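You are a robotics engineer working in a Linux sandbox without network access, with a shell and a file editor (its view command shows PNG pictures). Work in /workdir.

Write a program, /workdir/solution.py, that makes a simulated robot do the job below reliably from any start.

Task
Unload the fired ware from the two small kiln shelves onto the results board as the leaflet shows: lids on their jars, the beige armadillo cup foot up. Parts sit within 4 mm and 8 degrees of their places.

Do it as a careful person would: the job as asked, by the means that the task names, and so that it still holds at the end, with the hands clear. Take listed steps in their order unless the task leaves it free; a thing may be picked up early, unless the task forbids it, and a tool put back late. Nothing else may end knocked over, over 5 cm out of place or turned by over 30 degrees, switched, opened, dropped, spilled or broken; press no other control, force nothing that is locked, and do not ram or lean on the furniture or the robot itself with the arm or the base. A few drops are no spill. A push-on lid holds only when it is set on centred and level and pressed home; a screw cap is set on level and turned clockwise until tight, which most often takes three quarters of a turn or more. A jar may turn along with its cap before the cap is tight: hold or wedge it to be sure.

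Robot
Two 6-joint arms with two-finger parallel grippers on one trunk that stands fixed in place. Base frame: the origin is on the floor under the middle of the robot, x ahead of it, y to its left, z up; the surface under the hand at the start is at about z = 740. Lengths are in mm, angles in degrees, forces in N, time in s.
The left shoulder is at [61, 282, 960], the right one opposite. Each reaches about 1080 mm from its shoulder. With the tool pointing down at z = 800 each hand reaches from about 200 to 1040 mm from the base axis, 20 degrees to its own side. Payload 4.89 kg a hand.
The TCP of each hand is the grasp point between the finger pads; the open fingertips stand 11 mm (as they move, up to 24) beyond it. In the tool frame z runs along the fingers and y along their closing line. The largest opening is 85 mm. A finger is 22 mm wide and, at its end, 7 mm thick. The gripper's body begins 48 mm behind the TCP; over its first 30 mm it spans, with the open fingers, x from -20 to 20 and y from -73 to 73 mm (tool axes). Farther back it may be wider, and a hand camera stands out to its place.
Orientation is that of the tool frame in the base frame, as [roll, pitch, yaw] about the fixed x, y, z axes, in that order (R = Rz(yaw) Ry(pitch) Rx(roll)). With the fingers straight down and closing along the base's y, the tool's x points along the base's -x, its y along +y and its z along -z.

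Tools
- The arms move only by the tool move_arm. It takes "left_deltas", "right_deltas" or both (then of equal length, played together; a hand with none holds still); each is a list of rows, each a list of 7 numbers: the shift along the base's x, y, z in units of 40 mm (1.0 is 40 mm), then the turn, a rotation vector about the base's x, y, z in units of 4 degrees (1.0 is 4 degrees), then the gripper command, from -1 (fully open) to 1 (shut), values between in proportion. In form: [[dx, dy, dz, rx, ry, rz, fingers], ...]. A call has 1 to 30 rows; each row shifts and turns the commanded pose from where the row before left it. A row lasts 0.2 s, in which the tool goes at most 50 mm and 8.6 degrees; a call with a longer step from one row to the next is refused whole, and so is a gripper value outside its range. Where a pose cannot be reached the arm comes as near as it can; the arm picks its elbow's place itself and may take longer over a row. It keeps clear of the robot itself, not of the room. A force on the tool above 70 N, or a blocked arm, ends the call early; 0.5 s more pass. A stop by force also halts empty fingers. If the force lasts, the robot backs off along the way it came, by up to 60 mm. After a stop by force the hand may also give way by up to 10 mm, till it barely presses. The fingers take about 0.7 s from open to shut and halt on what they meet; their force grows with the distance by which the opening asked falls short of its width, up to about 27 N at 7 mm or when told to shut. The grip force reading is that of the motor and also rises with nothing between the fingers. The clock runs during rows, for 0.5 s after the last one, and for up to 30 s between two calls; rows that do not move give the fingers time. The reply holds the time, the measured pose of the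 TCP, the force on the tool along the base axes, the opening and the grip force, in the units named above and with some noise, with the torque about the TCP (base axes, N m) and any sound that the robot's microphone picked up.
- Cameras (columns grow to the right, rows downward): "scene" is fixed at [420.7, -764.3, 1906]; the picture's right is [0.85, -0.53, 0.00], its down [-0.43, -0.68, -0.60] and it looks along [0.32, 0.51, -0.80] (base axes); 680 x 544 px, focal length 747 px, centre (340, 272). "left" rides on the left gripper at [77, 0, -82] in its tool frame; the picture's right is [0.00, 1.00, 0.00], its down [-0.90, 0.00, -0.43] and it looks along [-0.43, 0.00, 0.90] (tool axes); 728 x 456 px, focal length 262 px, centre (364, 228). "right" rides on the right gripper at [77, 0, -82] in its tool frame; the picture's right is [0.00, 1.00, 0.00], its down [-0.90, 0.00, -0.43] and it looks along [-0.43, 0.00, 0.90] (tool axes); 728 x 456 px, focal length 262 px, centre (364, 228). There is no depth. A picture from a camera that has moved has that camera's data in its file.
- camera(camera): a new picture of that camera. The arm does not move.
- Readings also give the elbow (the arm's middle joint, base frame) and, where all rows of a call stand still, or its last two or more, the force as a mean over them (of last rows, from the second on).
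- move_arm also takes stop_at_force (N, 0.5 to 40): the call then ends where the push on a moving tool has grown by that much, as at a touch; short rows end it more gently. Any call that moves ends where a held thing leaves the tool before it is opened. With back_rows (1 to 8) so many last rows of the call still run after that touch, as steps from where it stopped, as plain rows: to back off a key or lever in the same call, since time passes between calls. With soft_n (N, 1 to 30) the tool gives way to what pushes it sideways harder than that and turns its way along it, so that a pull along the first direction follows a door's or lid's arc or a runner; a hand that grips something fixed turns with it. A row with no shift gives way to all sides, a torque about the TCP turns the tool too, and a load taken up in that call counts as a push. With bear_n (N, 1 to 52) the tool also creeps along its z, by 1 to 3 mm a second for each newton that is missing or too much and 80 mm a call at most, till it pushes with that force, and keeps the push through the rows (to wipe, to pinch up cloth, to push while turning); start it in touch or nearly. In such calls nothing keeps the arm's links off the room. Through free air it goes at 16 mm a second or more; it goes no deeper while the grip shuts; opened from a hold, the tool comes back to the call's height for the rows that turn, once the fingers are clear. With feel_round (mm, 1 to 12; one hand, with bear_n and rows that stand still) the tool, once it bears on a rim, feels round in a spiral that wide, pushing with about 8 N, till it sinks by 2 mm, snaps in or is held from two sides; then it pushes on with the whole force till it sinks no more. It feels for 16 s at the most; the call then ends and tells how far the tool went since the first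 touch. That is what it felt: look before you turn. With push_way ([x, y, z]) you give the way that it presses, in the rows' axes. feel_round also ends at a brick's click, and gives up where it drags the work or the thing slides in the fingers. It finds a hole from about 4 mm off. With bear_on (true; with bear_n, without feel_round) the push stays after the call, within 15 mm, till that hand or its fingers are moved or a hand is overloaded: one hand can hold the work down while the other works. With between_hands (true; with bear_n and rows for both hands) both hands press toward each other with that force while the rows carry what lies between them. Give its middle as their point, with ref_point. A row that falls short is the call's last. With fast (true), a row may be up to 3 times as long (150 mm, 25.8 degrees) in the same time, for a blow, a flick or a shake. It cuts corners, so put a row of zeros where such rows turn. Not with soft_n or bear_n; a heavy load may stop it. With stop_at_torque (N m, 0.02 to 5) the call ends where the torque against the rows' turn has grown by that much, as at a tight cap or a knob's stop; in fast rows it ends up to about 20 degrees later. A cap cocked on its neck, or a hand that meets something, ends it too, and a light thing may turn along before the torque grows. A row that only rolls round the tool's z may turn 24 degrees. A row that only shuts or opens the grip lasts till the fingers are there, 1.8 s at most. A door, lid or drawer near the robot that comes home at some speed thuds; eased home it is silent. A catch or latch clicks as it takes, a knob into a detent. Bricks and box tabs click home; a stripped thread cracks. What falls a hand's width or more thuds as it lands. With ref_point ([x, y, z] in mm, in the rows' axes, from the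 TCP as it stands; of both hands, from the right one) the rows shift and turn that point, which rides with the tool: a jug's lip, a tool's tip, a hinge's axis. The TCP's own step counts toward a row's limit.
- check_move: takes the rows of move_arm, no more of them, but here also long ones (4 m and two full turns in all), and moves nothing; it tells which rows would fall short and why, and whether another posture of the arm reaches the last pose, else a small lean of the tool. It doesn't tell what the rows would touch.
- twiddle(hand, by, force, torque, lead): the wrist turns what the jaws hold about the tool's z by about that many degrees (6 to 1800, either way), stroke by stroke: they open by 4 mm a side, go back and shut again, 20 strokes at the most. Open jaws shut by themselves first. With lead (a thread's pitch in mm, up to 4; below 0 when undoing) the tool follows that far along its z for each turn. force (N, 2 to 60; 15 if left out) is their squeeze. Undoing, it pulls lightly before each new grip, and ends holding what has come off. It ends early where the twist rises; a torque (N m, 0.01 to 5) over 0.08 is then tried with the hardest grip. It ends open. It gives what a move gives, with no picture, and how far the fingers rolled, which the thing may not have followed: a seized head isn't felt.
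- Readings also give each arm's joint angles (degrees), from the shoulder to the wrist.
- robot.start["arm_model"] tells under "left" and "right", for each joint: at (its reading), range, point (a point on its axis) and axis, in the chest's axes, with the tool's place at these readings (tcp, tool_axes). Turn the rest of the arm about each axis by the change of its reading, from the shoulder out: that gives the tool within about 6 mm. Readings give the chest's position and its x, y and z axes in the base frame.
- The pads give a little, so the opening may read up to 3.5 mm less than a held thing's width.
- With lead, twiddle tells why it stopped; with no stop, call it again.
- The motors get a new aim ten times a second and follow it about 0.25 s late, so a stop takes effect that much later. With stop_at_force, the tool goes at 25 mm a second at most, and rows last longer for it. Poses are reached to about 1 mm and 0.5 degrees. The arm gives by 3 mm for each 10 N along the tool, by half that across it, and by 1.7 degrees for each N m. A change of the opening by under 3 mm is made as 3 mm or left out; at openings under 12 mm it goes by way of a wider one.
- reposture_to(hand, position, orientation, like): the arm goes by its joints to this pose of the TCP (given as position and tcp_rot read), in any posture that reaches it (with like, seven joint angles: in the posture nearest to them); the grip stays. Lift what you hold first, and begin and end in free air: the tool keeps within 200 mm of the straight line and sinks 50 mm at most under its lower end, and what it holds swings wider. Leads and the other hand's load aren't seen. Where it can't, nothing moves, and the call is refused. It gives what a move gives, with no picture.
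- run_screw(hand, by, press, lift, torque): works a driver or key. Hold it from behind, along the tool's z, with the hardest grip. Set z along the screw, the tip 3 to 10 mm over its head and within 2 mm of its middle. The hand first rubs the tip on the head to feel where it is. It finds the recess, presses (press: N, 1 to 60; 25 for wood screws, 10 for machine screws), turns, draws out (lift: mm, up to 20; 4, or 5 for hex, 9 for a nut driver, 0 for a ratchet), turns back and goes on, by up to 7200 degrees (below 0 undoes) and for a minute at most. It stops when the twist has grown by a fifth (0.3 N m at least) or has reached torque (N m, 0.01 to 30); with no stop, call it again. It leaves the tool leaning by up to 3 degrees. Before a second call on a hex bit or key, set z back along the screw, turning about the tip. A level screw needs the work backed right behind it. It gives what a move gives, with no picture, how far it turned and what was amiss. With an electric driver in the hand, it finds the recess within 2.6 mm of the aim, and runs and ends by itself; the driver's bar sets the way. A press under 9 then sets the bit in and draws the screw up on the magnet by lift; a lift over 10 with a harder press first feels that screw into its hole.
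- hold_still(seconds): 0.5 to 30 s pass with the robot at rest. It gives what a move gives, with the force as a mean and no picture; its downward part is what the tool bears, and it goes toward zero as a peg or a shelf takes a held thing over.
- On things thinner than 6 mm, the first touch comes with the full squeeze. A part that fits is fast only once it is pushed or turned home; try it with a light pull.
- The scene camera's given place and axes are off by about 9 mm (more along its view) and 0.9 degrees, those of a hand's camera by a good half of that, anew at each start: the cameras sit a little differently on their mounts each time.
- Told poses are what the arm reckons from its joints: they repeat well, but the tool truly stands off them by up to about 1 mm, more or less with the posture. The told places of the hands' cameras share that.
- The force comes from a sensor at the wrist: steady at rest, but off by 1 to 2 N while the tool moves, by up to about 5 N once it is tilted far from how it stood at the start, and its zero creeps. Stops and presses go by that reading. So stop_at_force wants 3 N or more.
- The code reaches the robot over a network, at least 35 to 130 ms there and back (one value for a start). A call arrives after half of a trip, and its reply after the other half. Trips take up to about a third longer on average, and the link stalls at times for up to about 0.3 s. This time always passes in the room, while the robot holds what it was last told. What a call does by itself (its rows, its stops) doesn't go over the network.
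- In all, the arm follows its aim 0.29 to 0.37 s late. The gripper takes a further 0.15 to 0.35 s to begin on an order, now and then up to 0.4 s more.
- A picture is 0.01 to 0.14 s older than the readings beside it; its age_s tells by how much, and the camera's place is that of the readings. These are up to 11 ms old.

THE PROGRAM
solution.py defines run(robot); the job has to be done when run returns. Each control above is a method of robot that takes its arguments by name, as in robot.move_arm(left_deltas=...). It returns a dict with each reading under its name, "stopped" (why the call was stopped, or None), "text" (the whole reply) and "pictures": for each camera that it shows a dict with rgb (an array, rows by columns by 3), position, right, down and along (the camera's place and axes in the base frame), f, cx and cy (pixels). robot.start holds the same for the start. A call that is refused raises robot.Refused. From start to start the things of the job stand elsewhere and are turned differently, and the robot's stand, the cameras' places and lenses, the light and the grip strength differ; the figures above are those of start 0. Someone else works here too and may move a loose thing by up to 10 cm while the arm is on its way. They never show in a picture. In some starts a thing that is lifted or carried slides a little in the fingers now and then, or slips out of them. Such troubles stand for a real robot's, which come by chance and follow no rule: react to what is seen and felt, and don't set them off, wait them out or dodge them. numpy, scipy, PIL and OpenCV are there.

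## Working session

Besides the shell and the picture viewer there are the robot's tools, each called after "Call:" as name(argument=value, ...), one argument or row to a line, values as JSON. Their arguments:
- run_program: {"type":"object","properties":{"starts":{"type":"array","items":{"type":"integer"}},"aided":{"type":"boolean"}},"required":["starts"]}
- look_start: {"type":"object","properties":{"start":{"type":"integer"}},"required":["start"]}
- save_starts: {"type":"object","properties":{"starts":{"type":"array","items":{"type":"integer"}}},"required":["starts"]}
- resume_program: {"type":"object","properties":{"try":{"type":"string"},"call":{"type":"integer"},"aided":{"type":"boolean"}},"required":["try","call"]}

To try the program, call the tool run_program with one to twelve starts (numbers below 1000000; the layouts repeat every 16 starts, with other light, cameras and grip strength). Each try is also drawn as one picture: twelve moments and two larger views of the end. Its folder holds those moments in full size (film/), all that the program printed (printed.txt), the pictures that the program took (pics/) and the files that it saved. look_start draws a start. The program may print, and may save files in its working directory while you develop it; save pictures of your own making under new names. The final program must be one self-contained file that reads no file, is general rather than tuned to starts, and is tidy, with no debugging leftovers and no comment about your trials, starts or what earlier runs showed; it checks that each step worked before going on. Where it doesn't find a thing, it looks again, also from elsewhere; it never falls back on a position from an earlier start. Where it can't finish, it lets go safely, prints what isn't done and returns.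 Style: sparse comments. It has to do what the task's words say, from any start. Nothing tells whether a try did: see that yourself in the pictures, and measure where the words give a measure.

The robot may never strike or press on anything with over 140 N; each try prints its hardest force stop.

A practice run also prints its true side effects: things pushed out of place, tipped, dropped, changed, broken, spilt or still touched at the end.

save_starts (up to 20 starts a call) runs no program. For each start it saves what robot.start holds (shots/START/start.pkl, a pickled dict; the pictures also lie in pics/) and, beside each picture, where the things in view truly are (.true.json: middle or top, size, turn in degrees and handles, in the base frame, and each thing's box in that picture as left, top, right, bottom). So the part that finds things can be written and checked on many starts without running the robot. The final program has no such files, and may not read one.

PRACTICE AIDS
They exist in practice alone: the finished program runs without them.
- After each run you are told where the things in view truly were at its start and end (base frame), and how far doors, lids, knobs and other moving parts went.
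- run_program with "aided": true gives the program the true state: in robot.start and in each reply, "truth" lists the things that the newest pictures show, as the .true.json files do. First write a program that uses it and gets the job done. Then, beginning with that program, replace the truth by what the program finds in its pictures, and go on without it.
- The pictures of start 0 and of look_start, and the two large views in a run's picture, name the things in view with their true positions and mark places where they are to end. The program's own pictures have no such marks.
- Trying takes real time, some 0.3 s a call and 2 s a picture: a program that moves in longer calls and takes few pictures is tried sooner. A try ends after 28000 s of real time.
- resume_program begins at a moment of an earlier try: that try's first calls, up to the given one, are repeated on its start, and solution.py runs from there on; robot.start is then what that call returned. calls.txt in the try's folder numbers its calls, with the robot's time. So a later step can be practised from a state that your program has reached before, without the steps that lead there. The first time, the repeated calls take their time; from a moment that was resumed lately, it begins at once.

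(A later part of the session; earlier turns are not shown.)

View /workdir/tmp/leaf7.png

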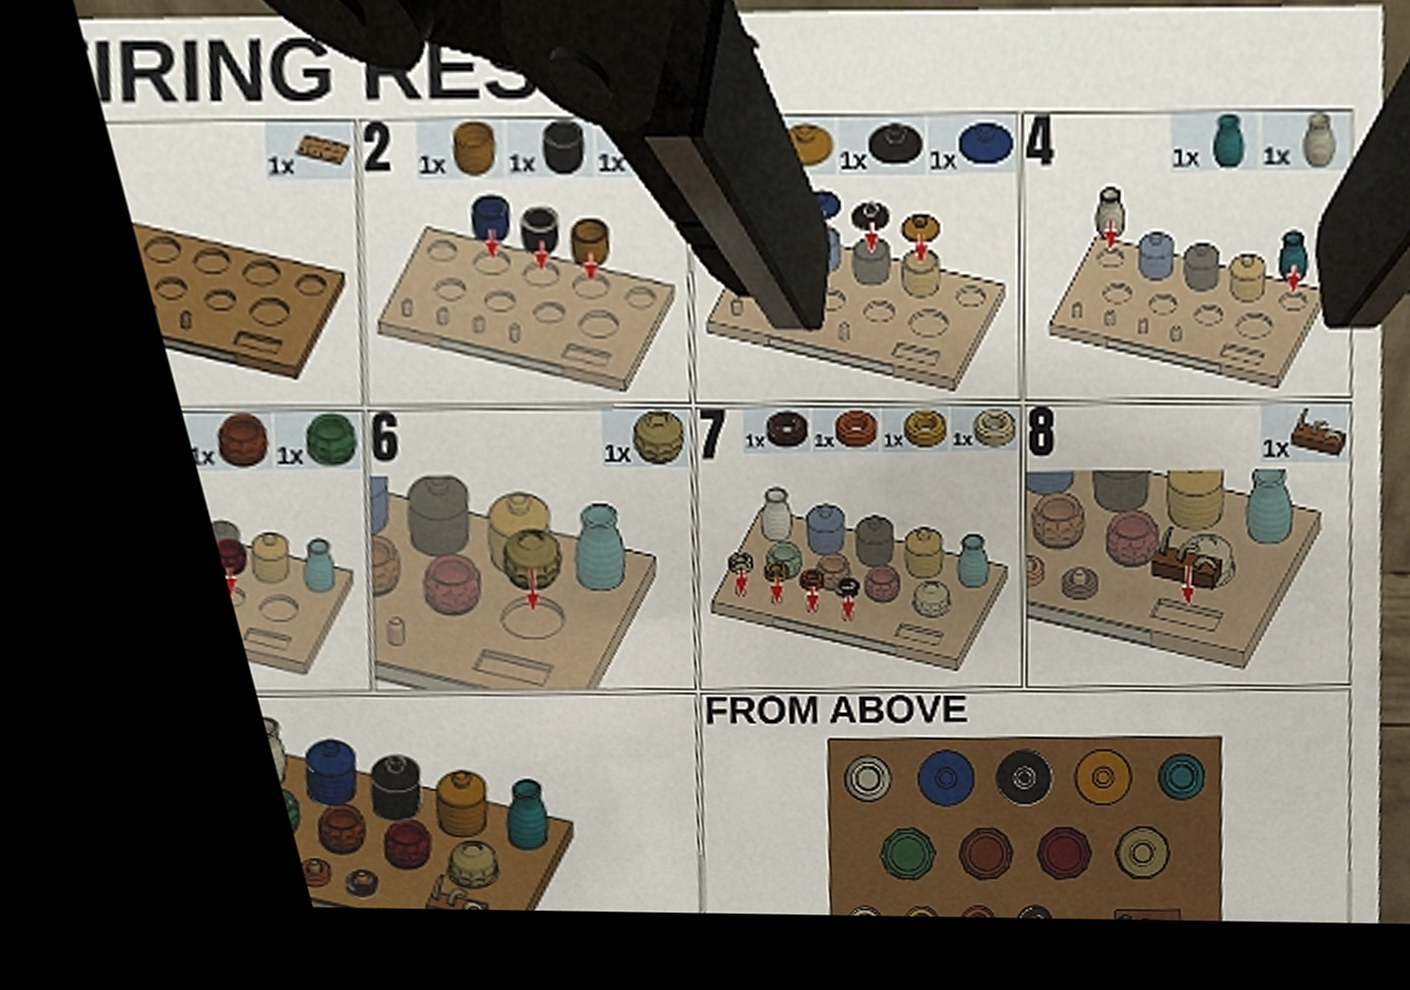

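```bash
cd /workdir; python3 -c "
import pickle,numpy as np,cv2
P=pickle.load(open('runs/002_start0/pics.pkl','rb'))
o=np.array([1064,203,740.]); ex=np.array([1071,-226,740.])-o; ex/=np.linalg.norm(ex); up=np.array([0.51,0.008,0.86])
p=P[8][1]
U,V=np.meshgrid(np.arange(320,440,1/8),np.arange(205,100,-1/8))
X=o+U[...,None]*ex+V[...,None]*up-p['position']
z=X@p['along']
im=cv2.remap(p['rgb'],(X@p['right']/z*p['f']+p['cx']).astype('f4'),(X@p['down']/z*p['f']+p['cy']).astype('f4'),cv2.INTER_CUBIC)
cv2.imwrite(f'tmp/leaf8.png',im[...,::-1])
for i in (9,10,11,12,13):
    cv2.imwrite(f'tmp/p{i}.png',cv2.resize(P[i][1]['rgb'][...,::-1],None,fx=2,fy=2,interpolation=cv2.INTER_CUBIC))
"
```

```text
(no output)
```

View /workdir/tmp/leaf8.png

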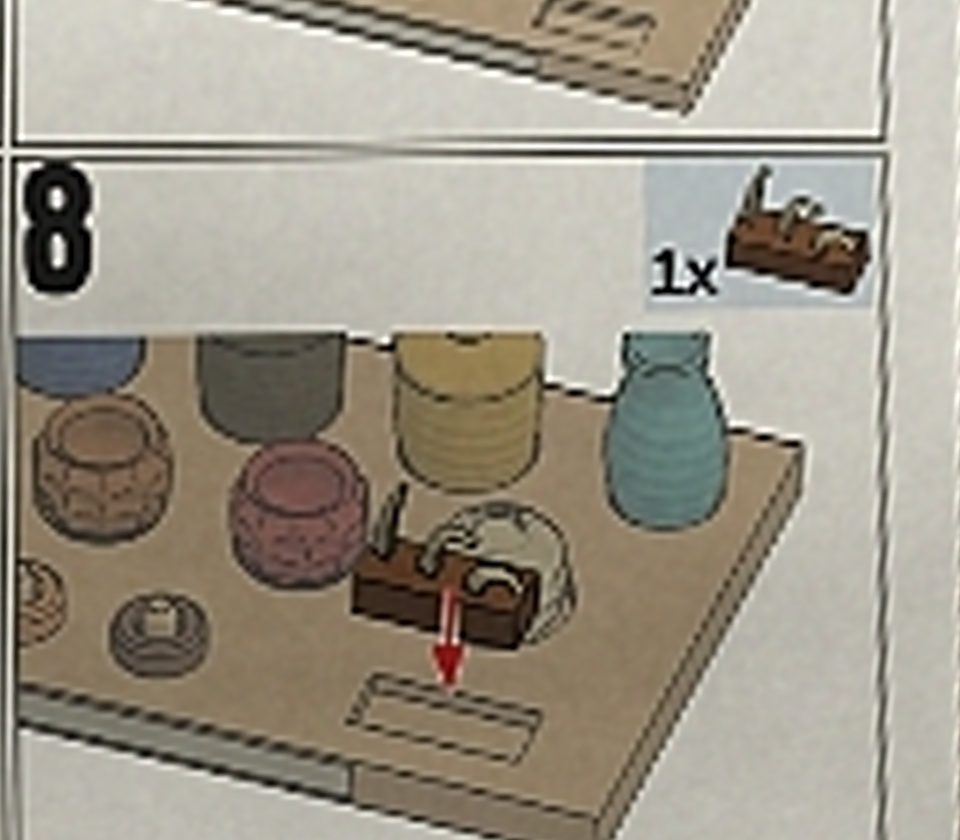

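View /workdir/tmp/p10.png

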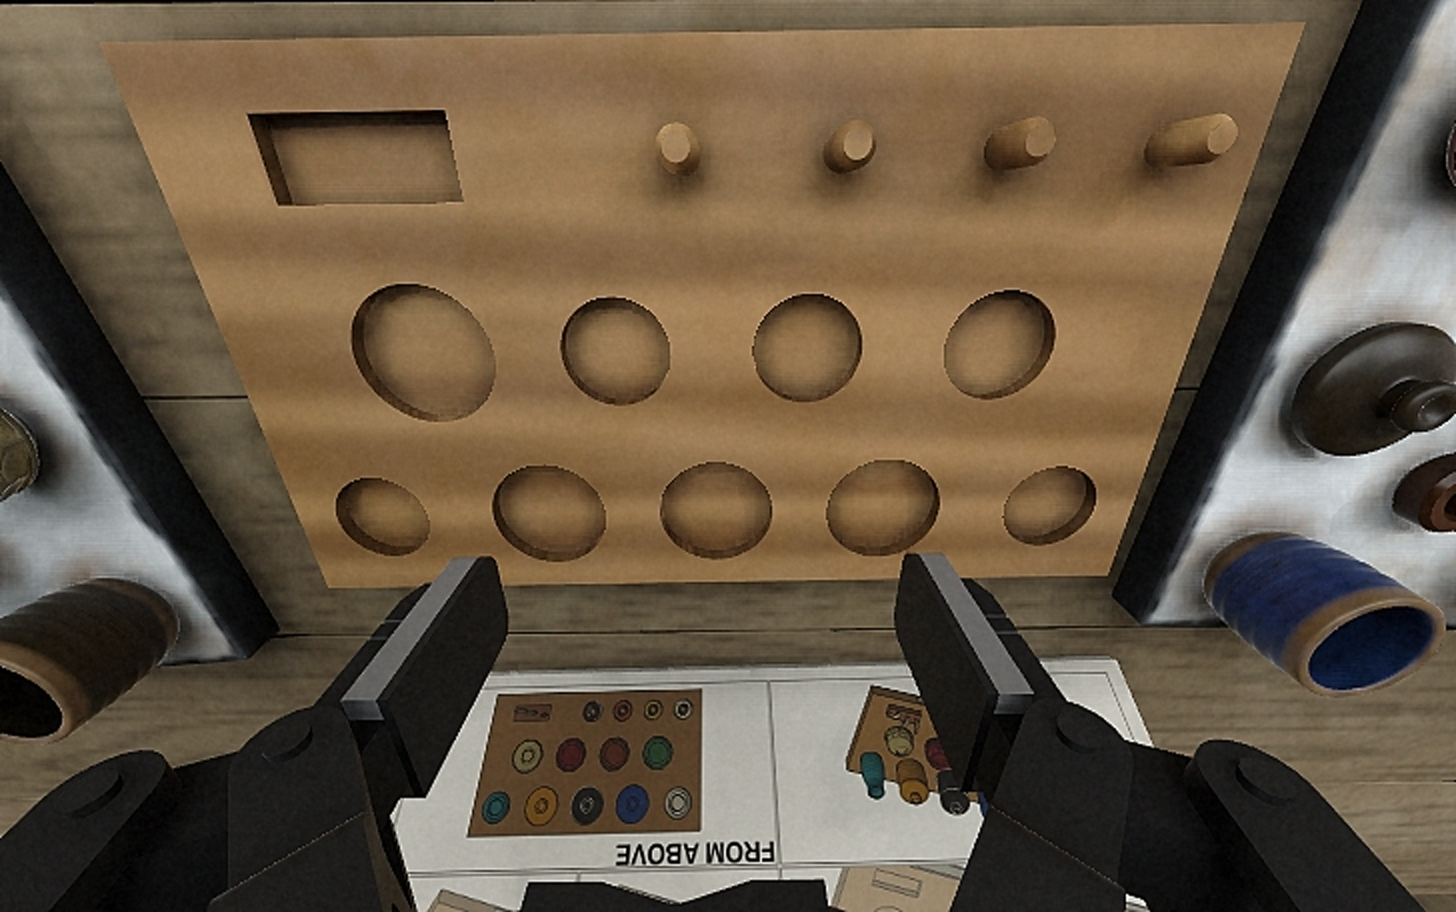

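View /workdir/tmp/p12.png

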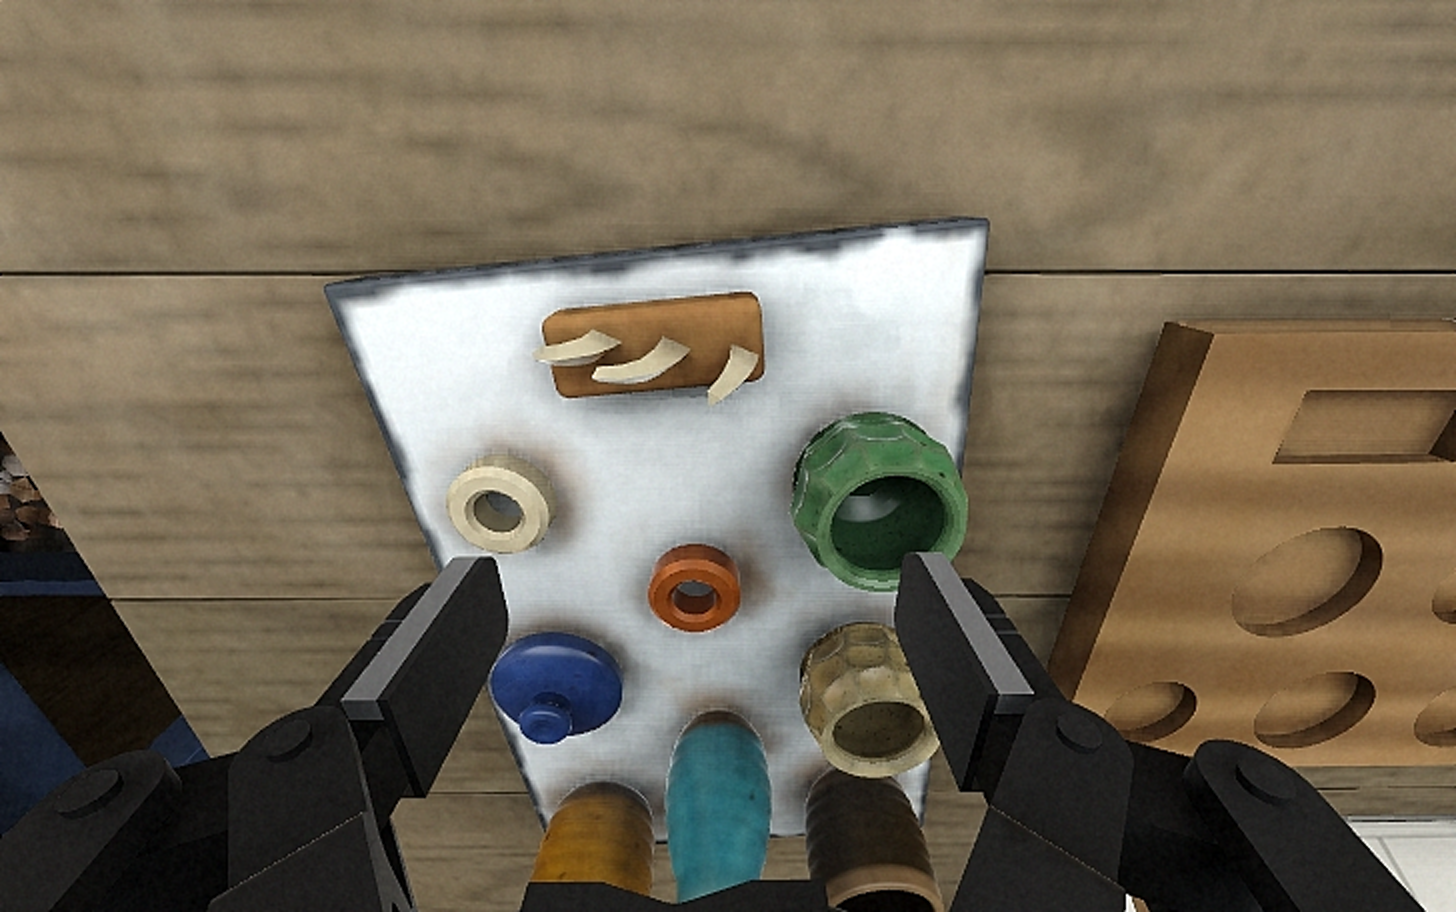

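View /workdir/tmp/p13.png

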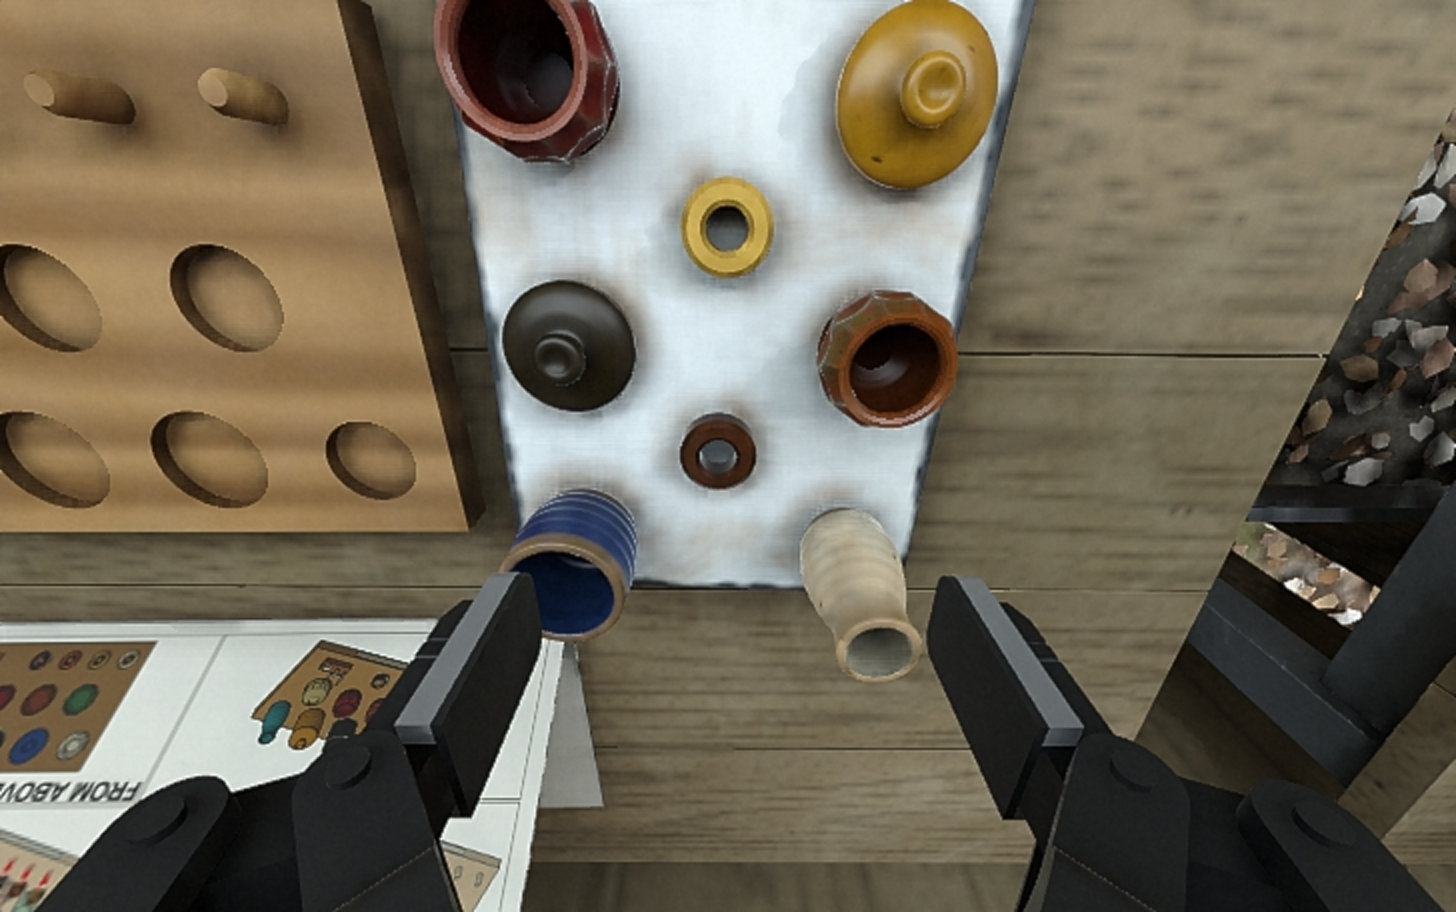

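```bash
cd /workdir; cat > dev/mini.py <<'E'
import numpy as np, time, pickle
from scipy.spatial.transform import Rotation as Rot
DOWN=np.diag([-1.,1,-1])
def rz(a): return Rot.from_euler('z',a,degrees=True).as_matrix()
def ry(a): return Rot.from_euler('y',a,degrees=True).as_matrix()
def rx(a): return Rot.from_euler('x',a,degrees=True).as_matrix()
def ik(h,p,R):
    s=1 if h=='left' else -1
    w=np.array(p,float)-242*R[:,2]-np.array([60,420*s,960])
    az=np.arctan2(w[1],w[0])+s*np.arcsin(127/np.hypot(w[0],w[1]))
    f=np.array([np.cos(az),np.sin(az),0]); n=np.array([-np.sin(az),np.cos(az),0])
    a=np.cross(R[:,2],n); sn=np.linalg.norm(a); a/=sn
    w1=w-100*a
    D=np.hypot(w1@f,w1[2])
    roll=np.degrees(np.arctan2(-R[:,1]@a,-R[:,0]@a))
    return D,roll,np.degrees(az),np.degrees(np.arcsin(min(1,sn)))
def att(az,tilt,far=True):
    return rz(az)@ry(-tilt)@DOWN@(rz(180) if far else np.eye(3))
class M:
    def __init__(s,robot):
        s.r=robot; s.last=robot.start; s.g={'left':-1,'right':-1}; s.pics=[]
        s.cmd={h:s.pose(h) for h in s.g}
    def pose(s,h):
        return np.array(s.last[h+'_position'],float), Rot.from_euler('xyz',s.last[h+'_tcp_rot'],degrees=True).as_matrix()
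    def rep(s,h,tag=''):
        p,R=s.cmd[h]; p1,R1=s.pose(h)
        print(tag,h,np.round(p,1),'err',np.round(p1-p,1),np.round(np.degrees(Rot.from_matrix(R1@R.T).as_rotvec()),2),s.last['stopped'],'t',s.last['t'],'F',s.last[h+'_contact_force'],'w',s.last[h+'_gripper_width'],s.last[h+'_finger_force'],'J',s.last[h+'_joint angles'],'ik',np.round(ik(h,p,R),1))
    def go(s,h,p=None,R=None,g=None,step=40,extra=0,**kw):
        p0,R0=s.cmd[h]
        if R is None: R=R0
        if p is None: p=p0
        if g is not None: s.g[h]=g
        p=np.array(p,float)
        d=p-p0; w=np.degrees(Rot.from_matrix(R@R0.T).as_rotvec())
        n=max(1,int(np.ceil(max(np.linalg.norm(d)/step,np.linalg.norm(w)/8))))
        rows=[[float(x) for x in [*(d/n/40),*(w/n/4),s.g[h]]]]*n+[[0,0,0,0,0,0,s.g[h]]]*extra
        while rows:
            s.last=s.r.move_arm(**{h+'_deltas':rows[:30]},**kw); rows=rows[30:]
        s.cmd[h]=(p,R)
        s.rep(h,'go')
        if s.last['stopped']: print(s.last['text']); s.cmd[h]=s.pose(h)
    def wait(s,h,t=0.5):
        s.last=s.r.hold_still(seconds=t); s.rep(h,'  wait')
    def cam(s,c,tag=''):
        r=s.r.camera(camera=c); p=dict(r['pictures'][c]); p['cam']=c; p['tag']=tag
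        p['read']={k:v for k,v in s.last.items() if k not in('pictures','truth','text')}; p['truth']=r.get('truth'); s.pics.append(p)
        return r
    def save(s): pickle.dump(s.pics,open('pics.pkl','wb'))
E
cat dev/mini.py > solution.py; cat >> solution.py <<'E'
def run(robot):
    m=M(robot)
    for h,s in (('right',-1),('left',1)):
        m.go(h,[700,300*s,1000],DOWN); m.wait(h); m.wait(h)
        m.cam(h,'near')
        m.go(h,[760,-40+60*s,930],DOWN); m.wait(h); m.cam(h,'near')
        m.go(h,[830,-40+120*s,870],DOWN); m.wait(h); m.cam(h,'near')
        m.go(h,[830,-40,870],att(0,15,False)); m.wait(h); m.cam(h,'near')
        m.go(h,[800,-40+50*s,900],att(45*s,0,False)); m.wait(h); m.cam(h,'near')
        m.go(h,[800,-40+50*s,900],att(-45*s,0,False)); m.wait(h); m.cam(h,'near')
        m.go(h,[820,-40+50*s,900],att(-100*s,0,False)); m.wait(h); m.cam(h,'near')
        m.go(h,[820,-40+50*s,900],att(-160*s,0,False)); m.wait(h); m.cam(h,'near')
        for (x,y,z,az,t) in [(820,-40,950,5,25),(850,-40,880,5,25),(850,-40+120*s,850,15,25),(880,-40-60*s,850,0,35),(780,-40+100*s,850,15,15),(900,-40+50*s,830,10,30)]:
            m.go(h,[x,y,z],att(az*s,t)); m.wait(h); m.cam(h,'far')
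        m.go(h,[760,-40+100*s,950],att(20*s,25))
        for g in (-0.6,-0.3,0,0.3,0.6,1,-1):
            m.go(h,g=g); m.wait(h); m.cam(h,'grip')
        y=300 if s>0 else -410
        for (x,dy,z,az,t) in [(800,0,1000,25,25),(850,0,920,25,25),(900,0,900,25,25),(780,0,860,25,25)]:
            m.go(h,[x,y+dy,z],att(az*s,t)); m.wait(h); m.cam(h,'shelf')
        m.go(h,[600,450*s,1000],att(25*s,25)); m.wait(h); m.cam(h,'shelf')
    m.save()
E
```

```text
(no output)
```

Call:
run_program(
  starts=[0],
)

```text
start 0: the program ran to its end; ended at 159 s after 160 calls; force stops 0; side effects: none; picture: runs/003_start0/film.png
truly, at the start (base frame, mm): results board middle [867.0, -39.0, 763.0], turned -90.0 degrees; armadillo cup middle [802.0, -357.0, 787.0], turned -85.0 degrees; armadillo cup middle [876.0, 361.0, 787.0], turned -92.0 degrees; armadillo cup middle [782.0, 234.0, 787.0], turned -92.0 degrees; armadillo cup middle [892.0, -349.0, 787.0], turned -85.0 degrees; spice jar middle [971.0, 228.0, 792.0], turned -92.0 degrees; spice jar lid middle [904.0, -478.0, 781.0], turned -175.0 degrees; spice jar middle [992.0, -339.0, 792.0], turned -85.0 degrees; spice jar lid middle [876.0, 231.0, 781.0], turned 178.0 degrees; spice jar middle [1004.0, -469.0, 792.0], turned -85.0 degrees; spice jar lid middle [786.0, 364.0, 781.0], turned 178.0 degrees; posy vase middle [976.0, 357.0, 806.0], turned -92.0 degrees; posy vase middle [948.0, -409.0, 806.0], turned -85.0 degrees; draw ring middle [814.0, -486.0, 772.0], turned -85.0 degrees; draw ring middle [829.0, 298.0, 772.0], turned -92.0 degrees; draw ring middle [853.0, -417.0, 772.0], turned -85.0 degrees
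truly, at the end (base frame, mm): results board middle [867.0, -39.0, 763.0], turned -90.0 degrees; armadillo cup middle [802.0, -357.0, 787.0], turned -85.0 degrees; armadillo cup middle [876.0, 361.0, 787.0], turned -92.0 degrees; armadillo cup middle [782.0, 234.0, 787.0], turned -92.0 degrees; armadillo cup middle [892.0, -349.0, 787.0], turned -85.0 degrees; spice jar middle [971.0, 228.0, 792.0], turned -92.0 degrees; spice jar lid middle [904.0, -478.0, 781.0], turned -175.0 degrees; spice jar middle [992.0, -339.0, 792.0], turned -85.0 degrees; spice jar lid middle [876.0, 231.0, 781.0], turned 178.0 degrees; spice jar middle [1004.0, -469.0, 792.0], turned -85.0 degrees; spice jar lid middle [786.0, 364.0, 781.0], turned 178.0 degrees; posy vase middle [976.0, 357.0, 806.0], turned -92.0 degrees; posy vase middle [948.0, -409.0, 806.0], turned -85.0 degrees; draw ring middle [814.0, -486.0, 772.0], turned -85.0 degrees; draw ring middle [829.0, 298.0, 772.0], turned -92.0 degrees; draw ring middle [853.0, -417.0, 772.0], turned -85.0 degrees
   73.2]
  wait left [760.  60. 950.] err [ 0.3  0.2 -0.4] [-0.03  0.09 -0.1 ] None t 142.1 F [-2.4, 0.6, 0.9] w 0.0 20.1 J [22.4, 37.3, 0.0, 77.0, 133.2, 106.5, -140.4] ik [ 640.6 -139.7  -23.1   73.2]
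go left [760.  60. 950.] err [ 0.3  0.2 -0.4] [-0.03  0.09 -0.1 ] None t 143.9 F [-2.1, 0.6, 0.7] w 84.7 0.0 J [22.4, 37.3, 0.0, 77.0, 133.2, 106.5, -140.4] ik [ 640.6 -139.7  -23.1   73.2]
  wait left [760.  60. 950.] err [ 0.3  0.2 -0.4] [-0.03  0.09 -0.1 ] None t 144.9 F [-2.5, 0.6, 0.8] w 84.7 0.0 J [22.4, 37.3, 0.0, 77.0, 133.2, 106.5, -140.4] ik [ 640.6 -139.7  -23.1   73.2]
go left [ 800.  300. 1000.] err [-0.5  0.1 -1. ] [-0.33  0.07 -0.03] None t 147.1 F [-2.1, 0.4, 0.7] w 84.7 0.1 J [2.5, 28.1, 0.0, 85.0, 135.6, 100.9, -154.6] ik [ 604.8 -154.1   -3.2   78.5]
  wait left [ 800.  300. 1000.] err [ 0.   0.3 -1. ] [-0.21  0.01  0.12] None t 148.2 F [-2.1, 0.6, 0.3] w 84.7 0.1 J [2.5, 28.2, 0.0, 84.9, 135.6, 101.1, -154.6] ik [ 604.8 -154.1   -3.2   78.5]
go left [850. 300. 920.] err [ 0.2  0.3 -1.3] [-0.21  0.01  0.12] None t 149.6 F [-2.1, 0.9, 0.4] w 84.7 0.0 J [2.3, 39.1, 0.0, 79.8, 141.3, 101.0, -154.8] ik [ 628.4 -154.3   -3.    78.6]
  wait left [850. 300. 920.] err [ 0.2  0.3 -1.2] [-0.21  0.01  0.12] None t 150.7 F [-2.3, 0.8, 1.0] w 84.7 0.1 J [2.3, 39.1, 0.0, 79.8, 141.4, 101.0, -154.8] ik [ 628.4 -154.3   -3.    78.6]
go left [900. 300. 900.] err [-0.5  0.3 -1. ] [-0.17  0.14  0.06] None t 152.2 F [-2.4, 0.9, 0.6] w 84.7 0.0 J [2.1, 46.5, 0.0, 69.5, 138.4, 101.0, -154.9] ik [ 672.9 -154.5   -2.8   78.6]
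  wait left [900. 300. 900.] err [ 0.1  0.  -1.2] [-0.21  0.01  0.12] None t 153.3 F [-2.8, 1.1, 0.8] w 84.7 0.1 J [2.2, 46.6, 0.0, 69.5, 138.5, 101.0, -154.9] ik [ 672.9 -154.5   -2.8   78.6]
go left [780. 300. 860.] err [ 0.   0.4 -0.7] [ 0.  0. -0.] None t 154.9 F [-2.4, 0.9, 0.6] w 84.7 0.1 J [2.6, 36.1, 0.0, 95.9, 154.6, 101.3, -154.7] ik [ 549.2 -154.    -3.3   78.4]
  wait left [780. 300. 860.] err [ 0.2  0.3 -0.7] [0.04 0.13 0.04] None t 155.9 F [-2.6, 0.9, 0.6] w 84.7 0.0 J [2.6, 36.1, 0.0, 95.8, 154.3, 101.3, -154.6] ik [ 549.2 -154.    -3.3   78.4]
go left [ 600.  450. 1000.] err [ 0.1  0.2 -1.1] [-0.08 -0.04 -0.04] None t 158.2 F [-2.9, 0.8, 0.3] w 84.7 0.1 J [-15.8, 0.6, 0.0, 121.6, 146.8, 93.8, -171.7] ik [ 402.2 -170.7   14.8   85.7]
  wait left [ 600.  450. 1000.] err [ 0.1  0.3 -0.9] [0.04 0.13 0.04] None t 159.2 F [-2.5, 0.8, -0.1] w 84.7 0.0 J [-15.7, 0.6, 0.0, 121.5, 146.6, 93.9, -171.6] ik [ 402.2 -170.7   14.8   85.7]
```

```bash
cd /workdir; head -44 runs/003_start0/printed.txt | cut -c1-190; python3 -c "
import pickle,numpy as np,cv2
P=pickle.load(open('runs/003_start0/pics.pkl','rb'))
print(len(P))
idx=[8,9,10,11,13,16,18,19,22]
W=np.vstack([np.hstack([cv2.resize(P[i]['rgb'],None,fx=.7,fy=.7,interpolation=cv2.INTER_AREA) for i in idx[k*3:k*3+3]]) for k in range(3)])
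cv2.imwrite('tmp/m.png',W[...,::-1])
"
```

```text
go right [ 700. -300. 1000.] err [ 0.5  0.1 -0.3] [ 0.   0.2 -0.1] None t 1.6 F [0.0, 0.2, 0.1] w 85.1 0.0 J [-1.2, 22.4, 0.0, 84.0, 106.2, 90.0, -1.2] ik [ 6.08e+02  6.00e-01 -6.00e-01  9.0
  wait right [ 700. -300. 1000.] err [ 0.5  0.  -0.6] [ 0.  -0.  -0.1] None t 2.6 F [0.2, 0.3, 0.0] w 85.1 0.0 J [-1.3, 22.4, 0.0, 84.1, 106.5, 90.0, -1.2] ik [ 6.08e+02  6.00e-01 -6.00e-01 
  wait right [ 700. -300. 1000.] err [ 0.5  0.  -0.6] [ 0.  -0.  -0.1] None t 3.7 F [0.3, 0.2, 0.0] w 85.1 0.1 J [-1.3, 22.4, 0.0, 84.1, 106.5, 90.0, -1.2] ik [ 6.08e+02  6.00e-01 -6.00e-01 
go right [ 760. -100.  930.] err [ 0.9 -0.3 -0.7] [ 0.  -0.  -0.1] None t 6.6 F [-0.6, 0.1, -0.5] w 85.1 0.0 J [14.5, 41.5, 0.0, 64.3, 105.8, 90.0, 14.6] ik [692.4 -15.1  15.1  90. ]
  wait right [ 760. -100.  930.] err [ 1.  -0.4 -0.7] [ 0.  -0.  -0.1] None t 7.7 F [-0.6, 0.3, -0.1] w 85.1 0.1 J [14.5, 41.5, 0.0, 64.3, 105.8, 90.0, 14.6] ik [692.4 -15.1  15.1  90. ]
go right [ 830. -160.  870.] err [ 0.1  0.4 -0.1] [ 0.  -0.  -0.1] None t 10.0 F [-0.2, -0.1, -0.2] w 85.1 0.1 J [9.2, 50.5, 0.0, 57.1, 107.5, 90.0, 9.3] ik [719.   -9.7   9.7  90. ]
  wait right [ 830. -160.  870.] err [ 0.1  0.3 -0.1] [ 0.  -0.  -0.1] None t 11.1 F [0.0, -0.5, -0.2] w 85.1 0.0 J [9.2, 50.5, 0.0, 57.1, 107.5, 90.0, 9.2] ik [719.   -9.7   9.7  90. ]
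go right [830. -40. 870.] err [ 0.   0.5 -0.1] [ 0.1   0.3  -0.07] None t 12.7 F [0.1, 0.1, -0.5] w 85.1 0.1 J [18.6, 51.4, 0.0, 60.5, 125.8, 94.6, 18.2] ik [706.1 -18.5  19.1  85.1]
  wait right [830. -40. 870.] err [ 0.   0.4 -0.3] [ 0.1   0.3  -0.07] None t 13.7 F [0.0, 0.0, -0.5] w 85.1 0.1 J [18.6, 51.4, 0.0, 60.5, 125.9, 94.5, 18.2] ik [706.1 -18.5  19.1  85.1]
go right [800. -90. 900.] err [-0.2  0.6 -0.5] [0.07 0.07 0.1 ] None t 15.8 F [0.2, -0.1, -0.2] w 85.1 0.1 J [14.5, 48.8, 0.0, 55.8, 104.6, 89.9, 59.5] ik [723.5 -60.   15.   90. ]
  wait right [800. -90. 900.] err [-0.1  0.7 -0.6] [0.14 0.   0.1 ] None t 16.9 F [0.1, 0.3, -0.1] w 85.1 0.1 J [14.5, 48.8, 0.0, 55.8, 104.5, 89.8, 59.4] ik [723.5 -60.   15.   90. ]
go right [800. -90. 900.] err [ 0.2  0.4 -0.3] [ 0.07  0.21 -0.  ] None t 20.1 F [-0.3, -0.2, -0.8] w 85.1 0.1 J [14.5, 48.9, 0.0, 55.4, 104.1, 89.9, -30.5] ik [723.5  30.   15.   90. ]
  wait right [800. -90. 900.] err [ 0.2  0.4 -0.2] [ 0.07  0.21 -0.  ] None t 21.1 F [-0.7, -0.1, -0.5] w 85.1 0.1 J [14.5, 48.9, 0.0, 55.4, 104.1, 89.9, -30.5] ik [723.5  30.   15.   90. ]
go right [820. -90. 900.] err [ 0.1  0.5 -0.4] [-0.05  0.3   0.1 ] None t 23.3 F [-0.4, 0.1, 0.2] w 85.1 0.0 J [14.2, 52.1, 0.0, 49.5, 101.3, 90.0, -85.9] ik [741.4  85.3  14.7  90. ]
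  wait right [820. -90. 900.] err [ 0.1  0.6 -0.1] [-0.05  0.3   0.  ] None t 24.4 F [-0.4, -0.3, 0.4] w 85.1 0.0 J [14.2, 52.1, 0.0, 49.6, 101.3, 90.0, -85.8] ik [741.4  85.3  14.7  90. ]
go right [820. -90. 900.] err [ 0.5  0.7 -0.2] [ 0.03  0.09 -0.1 ] None t 26.8 F [0.3, -0.2, 0.5] w 85.1 0.0 J [14.2, 52.0, 0.0, 49.8, 101.7, 90.0, -145.7] ik [741.4 145.3  14.7  90. ]
  wait right [820. -90. 900.] err [ 0.5  0.7 -0.2] [ 0.03  0.09 -0.2 ] None t 27.9 F [0.5, -0.4, 0.1] w 85.1 0.0 J [14.2, 52.0, 0.0, 49.8, 101.7, 90.0, -145.7] ik [741.4 145.3  14.7  90. ]
go right [820. -40. 950.] err [ 0.3 -0.1 -0.1] [-0.09  0.01  0.06] None t 29.5 F [-0.1, 0.0, -0.9] w 85.1 0.1 J [20.5, 43.7, 0.0, 66.7, 133.1, 100.5, -156.7] ik [683.2 156.1  21.   79.3]
  wait right [820. -40. 950.] err [ 0.3  0.  -0.2] [-0.09  0.01  0.06] None t 30.5 F [0.0, -0.3, -0.9] w 85.1 0.1 J [20.5, 43.7, 0.0, 66.7, 133.2, 100.6, -156.7] ik [683.2 156.1  21.   79.3]
go right [850. -40. 880.] err [0.8 0.3 0. ] [-0.09  0.01  0.06] None t 31.9 F [0.0, 0.0, -0.7] w 85.1 0.0 J [19.7, 51.4, 0.0, 63.4, 137.7, 100.3, -157.4] ik [695.3 156.9  20.2  79.6]
  wait right [850. -40. 880.] err [0.6 0.3 0.1] [-0.09  0.01  0.06] None t 32.9 F [0.0, 0.1, -0.9] w 85.1 0.0 J [19.7, 51.4, 0.0, 63.5, 137.7, 100.3, -157.4] ik [695.3 156.9  20.2  79.6]
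go right [ 850. -160.  850.] err [ 0.6  0.  -0.2] [ 0.06 -0.12  0.14] None t 34.5 F [-0.2, 0.5, -0.8] w 85.1 0.1 J [12.2, 47.9, 0.0, 75.2, 145.8, 101.0, -155.1] ik [648.8 154.5  12.7  78.7]
  wait right [ 850. -160.  850.] err [ 0.6  0.5 -0.4] [-0.03 -0.1   0.1 ] None t 35.6 F [0.2, 0.8, -0.8] w 85.1 0.0 J [12.2, 48.0, 0.0, 75.1, 145.7, 101.1, -155.1] ik [648.8 154.5  12.7  78.
go right [880.  20. 850.] err [ 0.6 -0.7 -0.2] [-0.16 -0.2  -0.22] None t 38.3 F [0.3, -0.4, -1.2] w 85.1 0.0 J [23.4, 59.9, 0.0, 57.4, 150.1, 103.4, -160.4] ik [717.5 160.1  23.8  76.6]
  wait right [880.  20. 850.] err [ 0.6 -0.7 -0.2] [-0.16 -0.2  -0.22] None t 39.4 F [0.2, -0.2, -1.3] w 85.1 0.0 J [23.4, 59.9, 0.0, 57.4, 150.1, 103.4, -160.4] ik [717.5 160.1  23.8  76.6]
go right [ 780. -140.  850.] err [ 0.4  0.6 -0.3] [-0.21 -0.05 -0.05] None t 42.1 F [-0.1, 0.2, -0.7] w 85.1 0.0 J [13.6, 42.2, 0.0, 80.9, 136.4, 97.4, -152.2] ik [622.6 151.8  14.1  82.8]
  wait right [ 780. -140.  850.] err [ 0.4  0.7 -0.2] [-0.21 -0.05 -0.05] None t 43.2 F [0.3, 0.5, -1.0] w 85.1 0.0 J [13.6, 42.2, 0.0, 81.0, 136.4, 97.3, -152.2] ik [622.6 151.8  14.1  82.8
go right [900. -90. 830.] err [ 0.6 -0.7 -0.6] [-0.05  0.21  0.15] None t 45.7 F [-0.2, 0.4, -0.7] w 85.1 0.0 J [16.3, 58.0, 0.0, 61.2, 146.4, 102.7, -157.0] ik [703.5 156.3  16.8  76.9]
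  wait right [900. -90. 830.] err [ 0.6 -0.8 -0.6] [-0.05  0.21  0.15] None t 46.8 F [0.1, 0.9, -0.7] w 85.1 0.1 J [16.3, 58.0, 0.0, 61.2, 146.4, 102.7, -157.0] ik [703.5 156.3  16.8  76.9]
go right [ 760. -140.  950.] err [ 0.3 -0.3 -0.9] [-0.2  -0.03  0.12] None t 48.8 F [0.2, 0.5, -0.5] w 85.1 0.0 J [16.2, 32.6, 0.0, 85.6, 138.8, 104.6, -146.6] ik [601.3 145.9  16.8  75.3]
go right [ 760. -140.  950.] err [ 0.4 -0.1 -1. ] [-0.2  -0.03  0.12] None t 50.3 F [-0.1, 0.2, -0.5] w 68.5 0.1 J [16.2, 32.6, 0.0, 85.5, 138.8, 104.6, -146.6] ik [601.3 145.9  16.8  75.3]
  wait right [ 760. -140.  950.] err [ 0.4 -0.1 -1. ] [-0.2  -0.03  0.12] None t 51.4 F [0.0, 0.4, -0.4] w 68.5 0.0 J [16.2, 32.6, 0.0, 85.5, 138.8, 104.6, -146.6] ik [601.3 145.9  16.8  75.
go right [ 760. -140.  950.] err [ 0.4 -0.1 -1. ] [-0.2  -0.03  0.12] None t 52.8 F [0.0, 0.3, -0.5] w 55.1 0.1 J [16.2, 32.6, 0.0, 85.5, 138.8, 104.6, -146.6] ik [601.3 145.9  16.8  75.3]
  wait right [ 760. -140.  950.] err [ 0.4 -0.1 -1. ] [-0.2  -0.03  0.12] None t 53.8 F [0.0, 0.3, -0.3] w 55.1 0.1 J [16.2, 32.6, 0.0, 85.5, 138.8, 104.6, -146.6] ik [601.3 145.9  16.8  75.
go right [ 760. -140.  950.] err [ 0.4 -0.1 -1. ] [-0.2  -0.03  0.12] None t 55.4 F [-0.1, 0.4, -0.7] w 42.2 0.2 J [16.2, 32.6, 0.0, 85.5, 138.8, 104.6, -146.6] ik [601.3 145.9  16.8  75.3]
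  wait right [ 760. -140.  950.] err [ 0.4 -0.1 -1. ] [-0.2  -0.03  0.12] None t 56.5 F [0.1, 0.3, -0.4] w 42.2 0.2 J [16.2, 32.6, 0.0, 85.5, 138.8, 104.6, -146.6] ik [601.3 145.9  16.8  75.
go right [ 760. -140.  950.] err [ 0.4 -0.1 -1. ] [-0.2  -0.03  0.12] None t 57.9 F [0.1, 0.3, -0.6] w 30.0 0.1 J [16.2, 32.6, 0.0, 85.5, 138.8, 104.6, -146.6] ik [601.3 145.9  16.8  75.3]
  wait right [ 760. -140.  950.] err [ 0.4 -0.1 -1. ] [-0.2  -0.03  0.12] None t 59.0 F [-0.2, 0.3, -0.5] w 30.0 0.0 J [16.2, 32.6, 0.0, 85.5, 138.8, 104.6, -146.6] ik [601.3 145.9  16.8  75
go right [ 760. -140.  950.] err [ 0.4 -0.1 -1. ] [-0.2  -0.03  0.12] None t 60.4 F [0.0, 0.2, -0.5] w 17.0 0.0 J [16.2, 32.6, 0.0, 85.5, 138.8, 104.6, -146.6] ik [601.3 145.9  16.8  75.3]
  wait right [ 760. -140.  950.] err [ 0.4 -0.1 -1. ] [-0.2  -0.03  0.12] None t 61.4 F [0.2, 0.4, -0.4] w 17.0 0.1 J [16.2, 32.6, 0.0, 85.5, 138.8, 104.6, -146.6] ik [601.3 145.9  16.8  75.
go right [ 760. -140.  950.] err [ 0.4 -0.1 -1. ] [-0.2  -0.03  0.12] None t 63.0 F [0.1, 0.5, -0.3] w 0.0 20.8 J [16.2, 32.6, 0.0, 85.5, 138.8, 104.6, -146.6] ik [601.3 145.9  16.8  75.3]
  wait right [ 760. -140.  950.] err [ 0.4 -0.1 -1. ] [-0.2  -0.03  0.12] None t 64.1 F [0.1, 0.4, -0.4] w 0.0 20.1 J [16.2, 32.6, 0.0, 85.5, 138.8, 104.6, -146.6] ik [601.3 145.9  16.8  75.
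go right [ 760. -140.  950.] err [ 0.4 -0.1 -1. ] [-0.2  -0.03  0.12] None t 66.1 F [0.0, 0.3, -0.5] w 85.1 0.2 J [16.2, 32.6, 0.0, 85.5, 138.8, 104.6, -146.6] ik [601.3 145.9  16.8  75.3]
  wait right [ 760. -140.  950.] err [ 0.4 -0.1 -1. ] [-0.2  -0.03  0.12] None t 67.2 F [-0.1, 0.4, -0.6] w 85.1 0.2 J [16.2, 32.6, 0.0, 85.5, 138.8, 104.6, -146.6] ik [601.3 145.9  16.8  75
52
```

View /workdir/tmp/m.png

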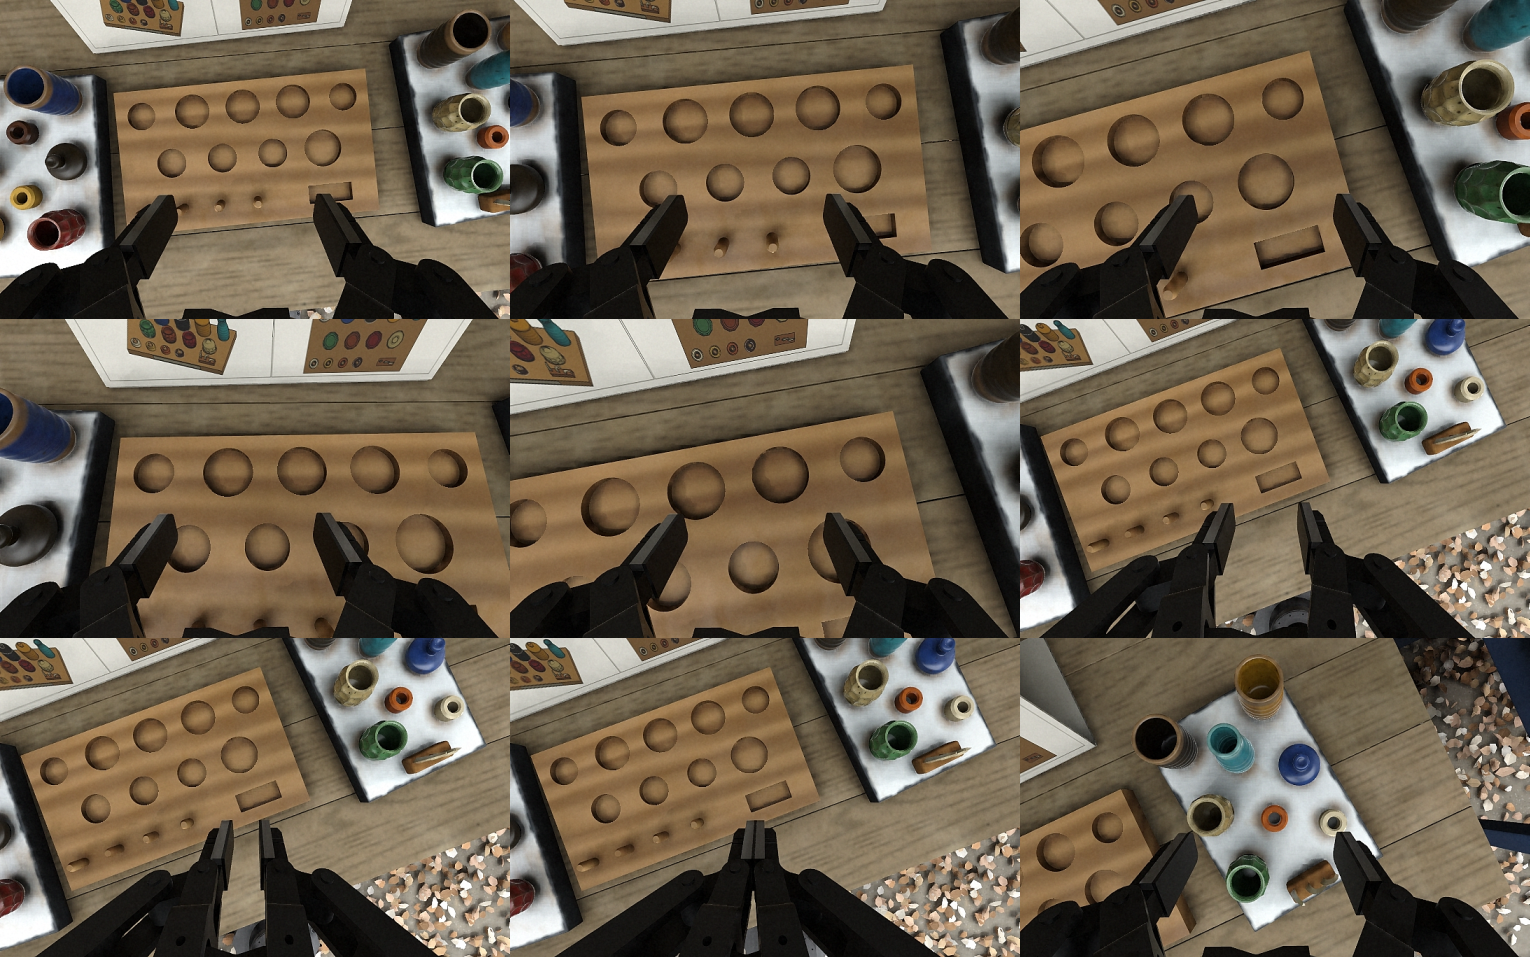

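```bash
cd /workdir; sed -i 's/arcsin(127/arcsin(133.3/' dev/mini.py; cat > tmp/a.py <<'E'
import pickle,numpy as np,cv2
P=pickle.load(open('runs/003_start0/pics.pkl','rb'))
def rect(p,z,s=3):
    U,V=np.meshgrid(np.arange(-220,220,1/s),np.arange(130,-130,-1/s))
    X=np.stack([867+V,-39-U,z+0*U],-1)-p['position']
    d=X@p['along']
    return cv2.remap(p['rgb'],(X@p['right']/d*p['f']+p['cx']).astype('f4'),(X@p['down']/d*p['f']+p['cy']).astype('f4'),cv2.INTER_CUBIC)
cv2.imwrite('tmp/m.png',rect(P[9],760)[...,::-1])
from scipy.spatial.transform import Rotation as Rot
for p in (P[0],P[9],P[26],P[35]):
    h=p['cam']; R=Rot.from_euler('xyz',p['read'][h+'_tcp_rot'],degrees=True).as_matrix(); t=np.array(p['read'][h+'_position'])
    print(h,R.T@(p['position']-t),np.round(R.T@p['right'],4),np.round(R.T@p['down'],4),np.round(R.T@p['along'],4),p['f'])
E
python3 tmp/a.py
```

```text
right [ 77.19831162  -1.03473798 -81.2       ] [ 0.e+00  1.e+00 -8.e-04] [-9.033e-01 -2.000e-04 -4.291e-01] [-4.291e-01  7.000e-04  9.033e-01] 261.8
right [ 76.64077242   0.84737384 -81.32886302] [-6.0000e-04  1.0001e+00 -4.0000e-04] [-9.021e-01 -7.000e-04 -4.315e-01] [-4.314e-01  2.000e-04  9.022e-01] 261.8
left [ 76.4   0.6 -81.2] [-1.2e-03  1.0e+00  1.0e-04] [-0.9031 -0.0011 -0.4295] [-4.295e-01 -6.000e-04  9.031e-01] 261.8
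left [ 77.3257594   -0.1736483  -80.70852978] [-9.e-04  1.e+00  4.e-04] [-9.022e-01 -7.000e-04 -4.315e-01] [-4.315e-01 -7.000e-04  9.021e-01] 261.8
```

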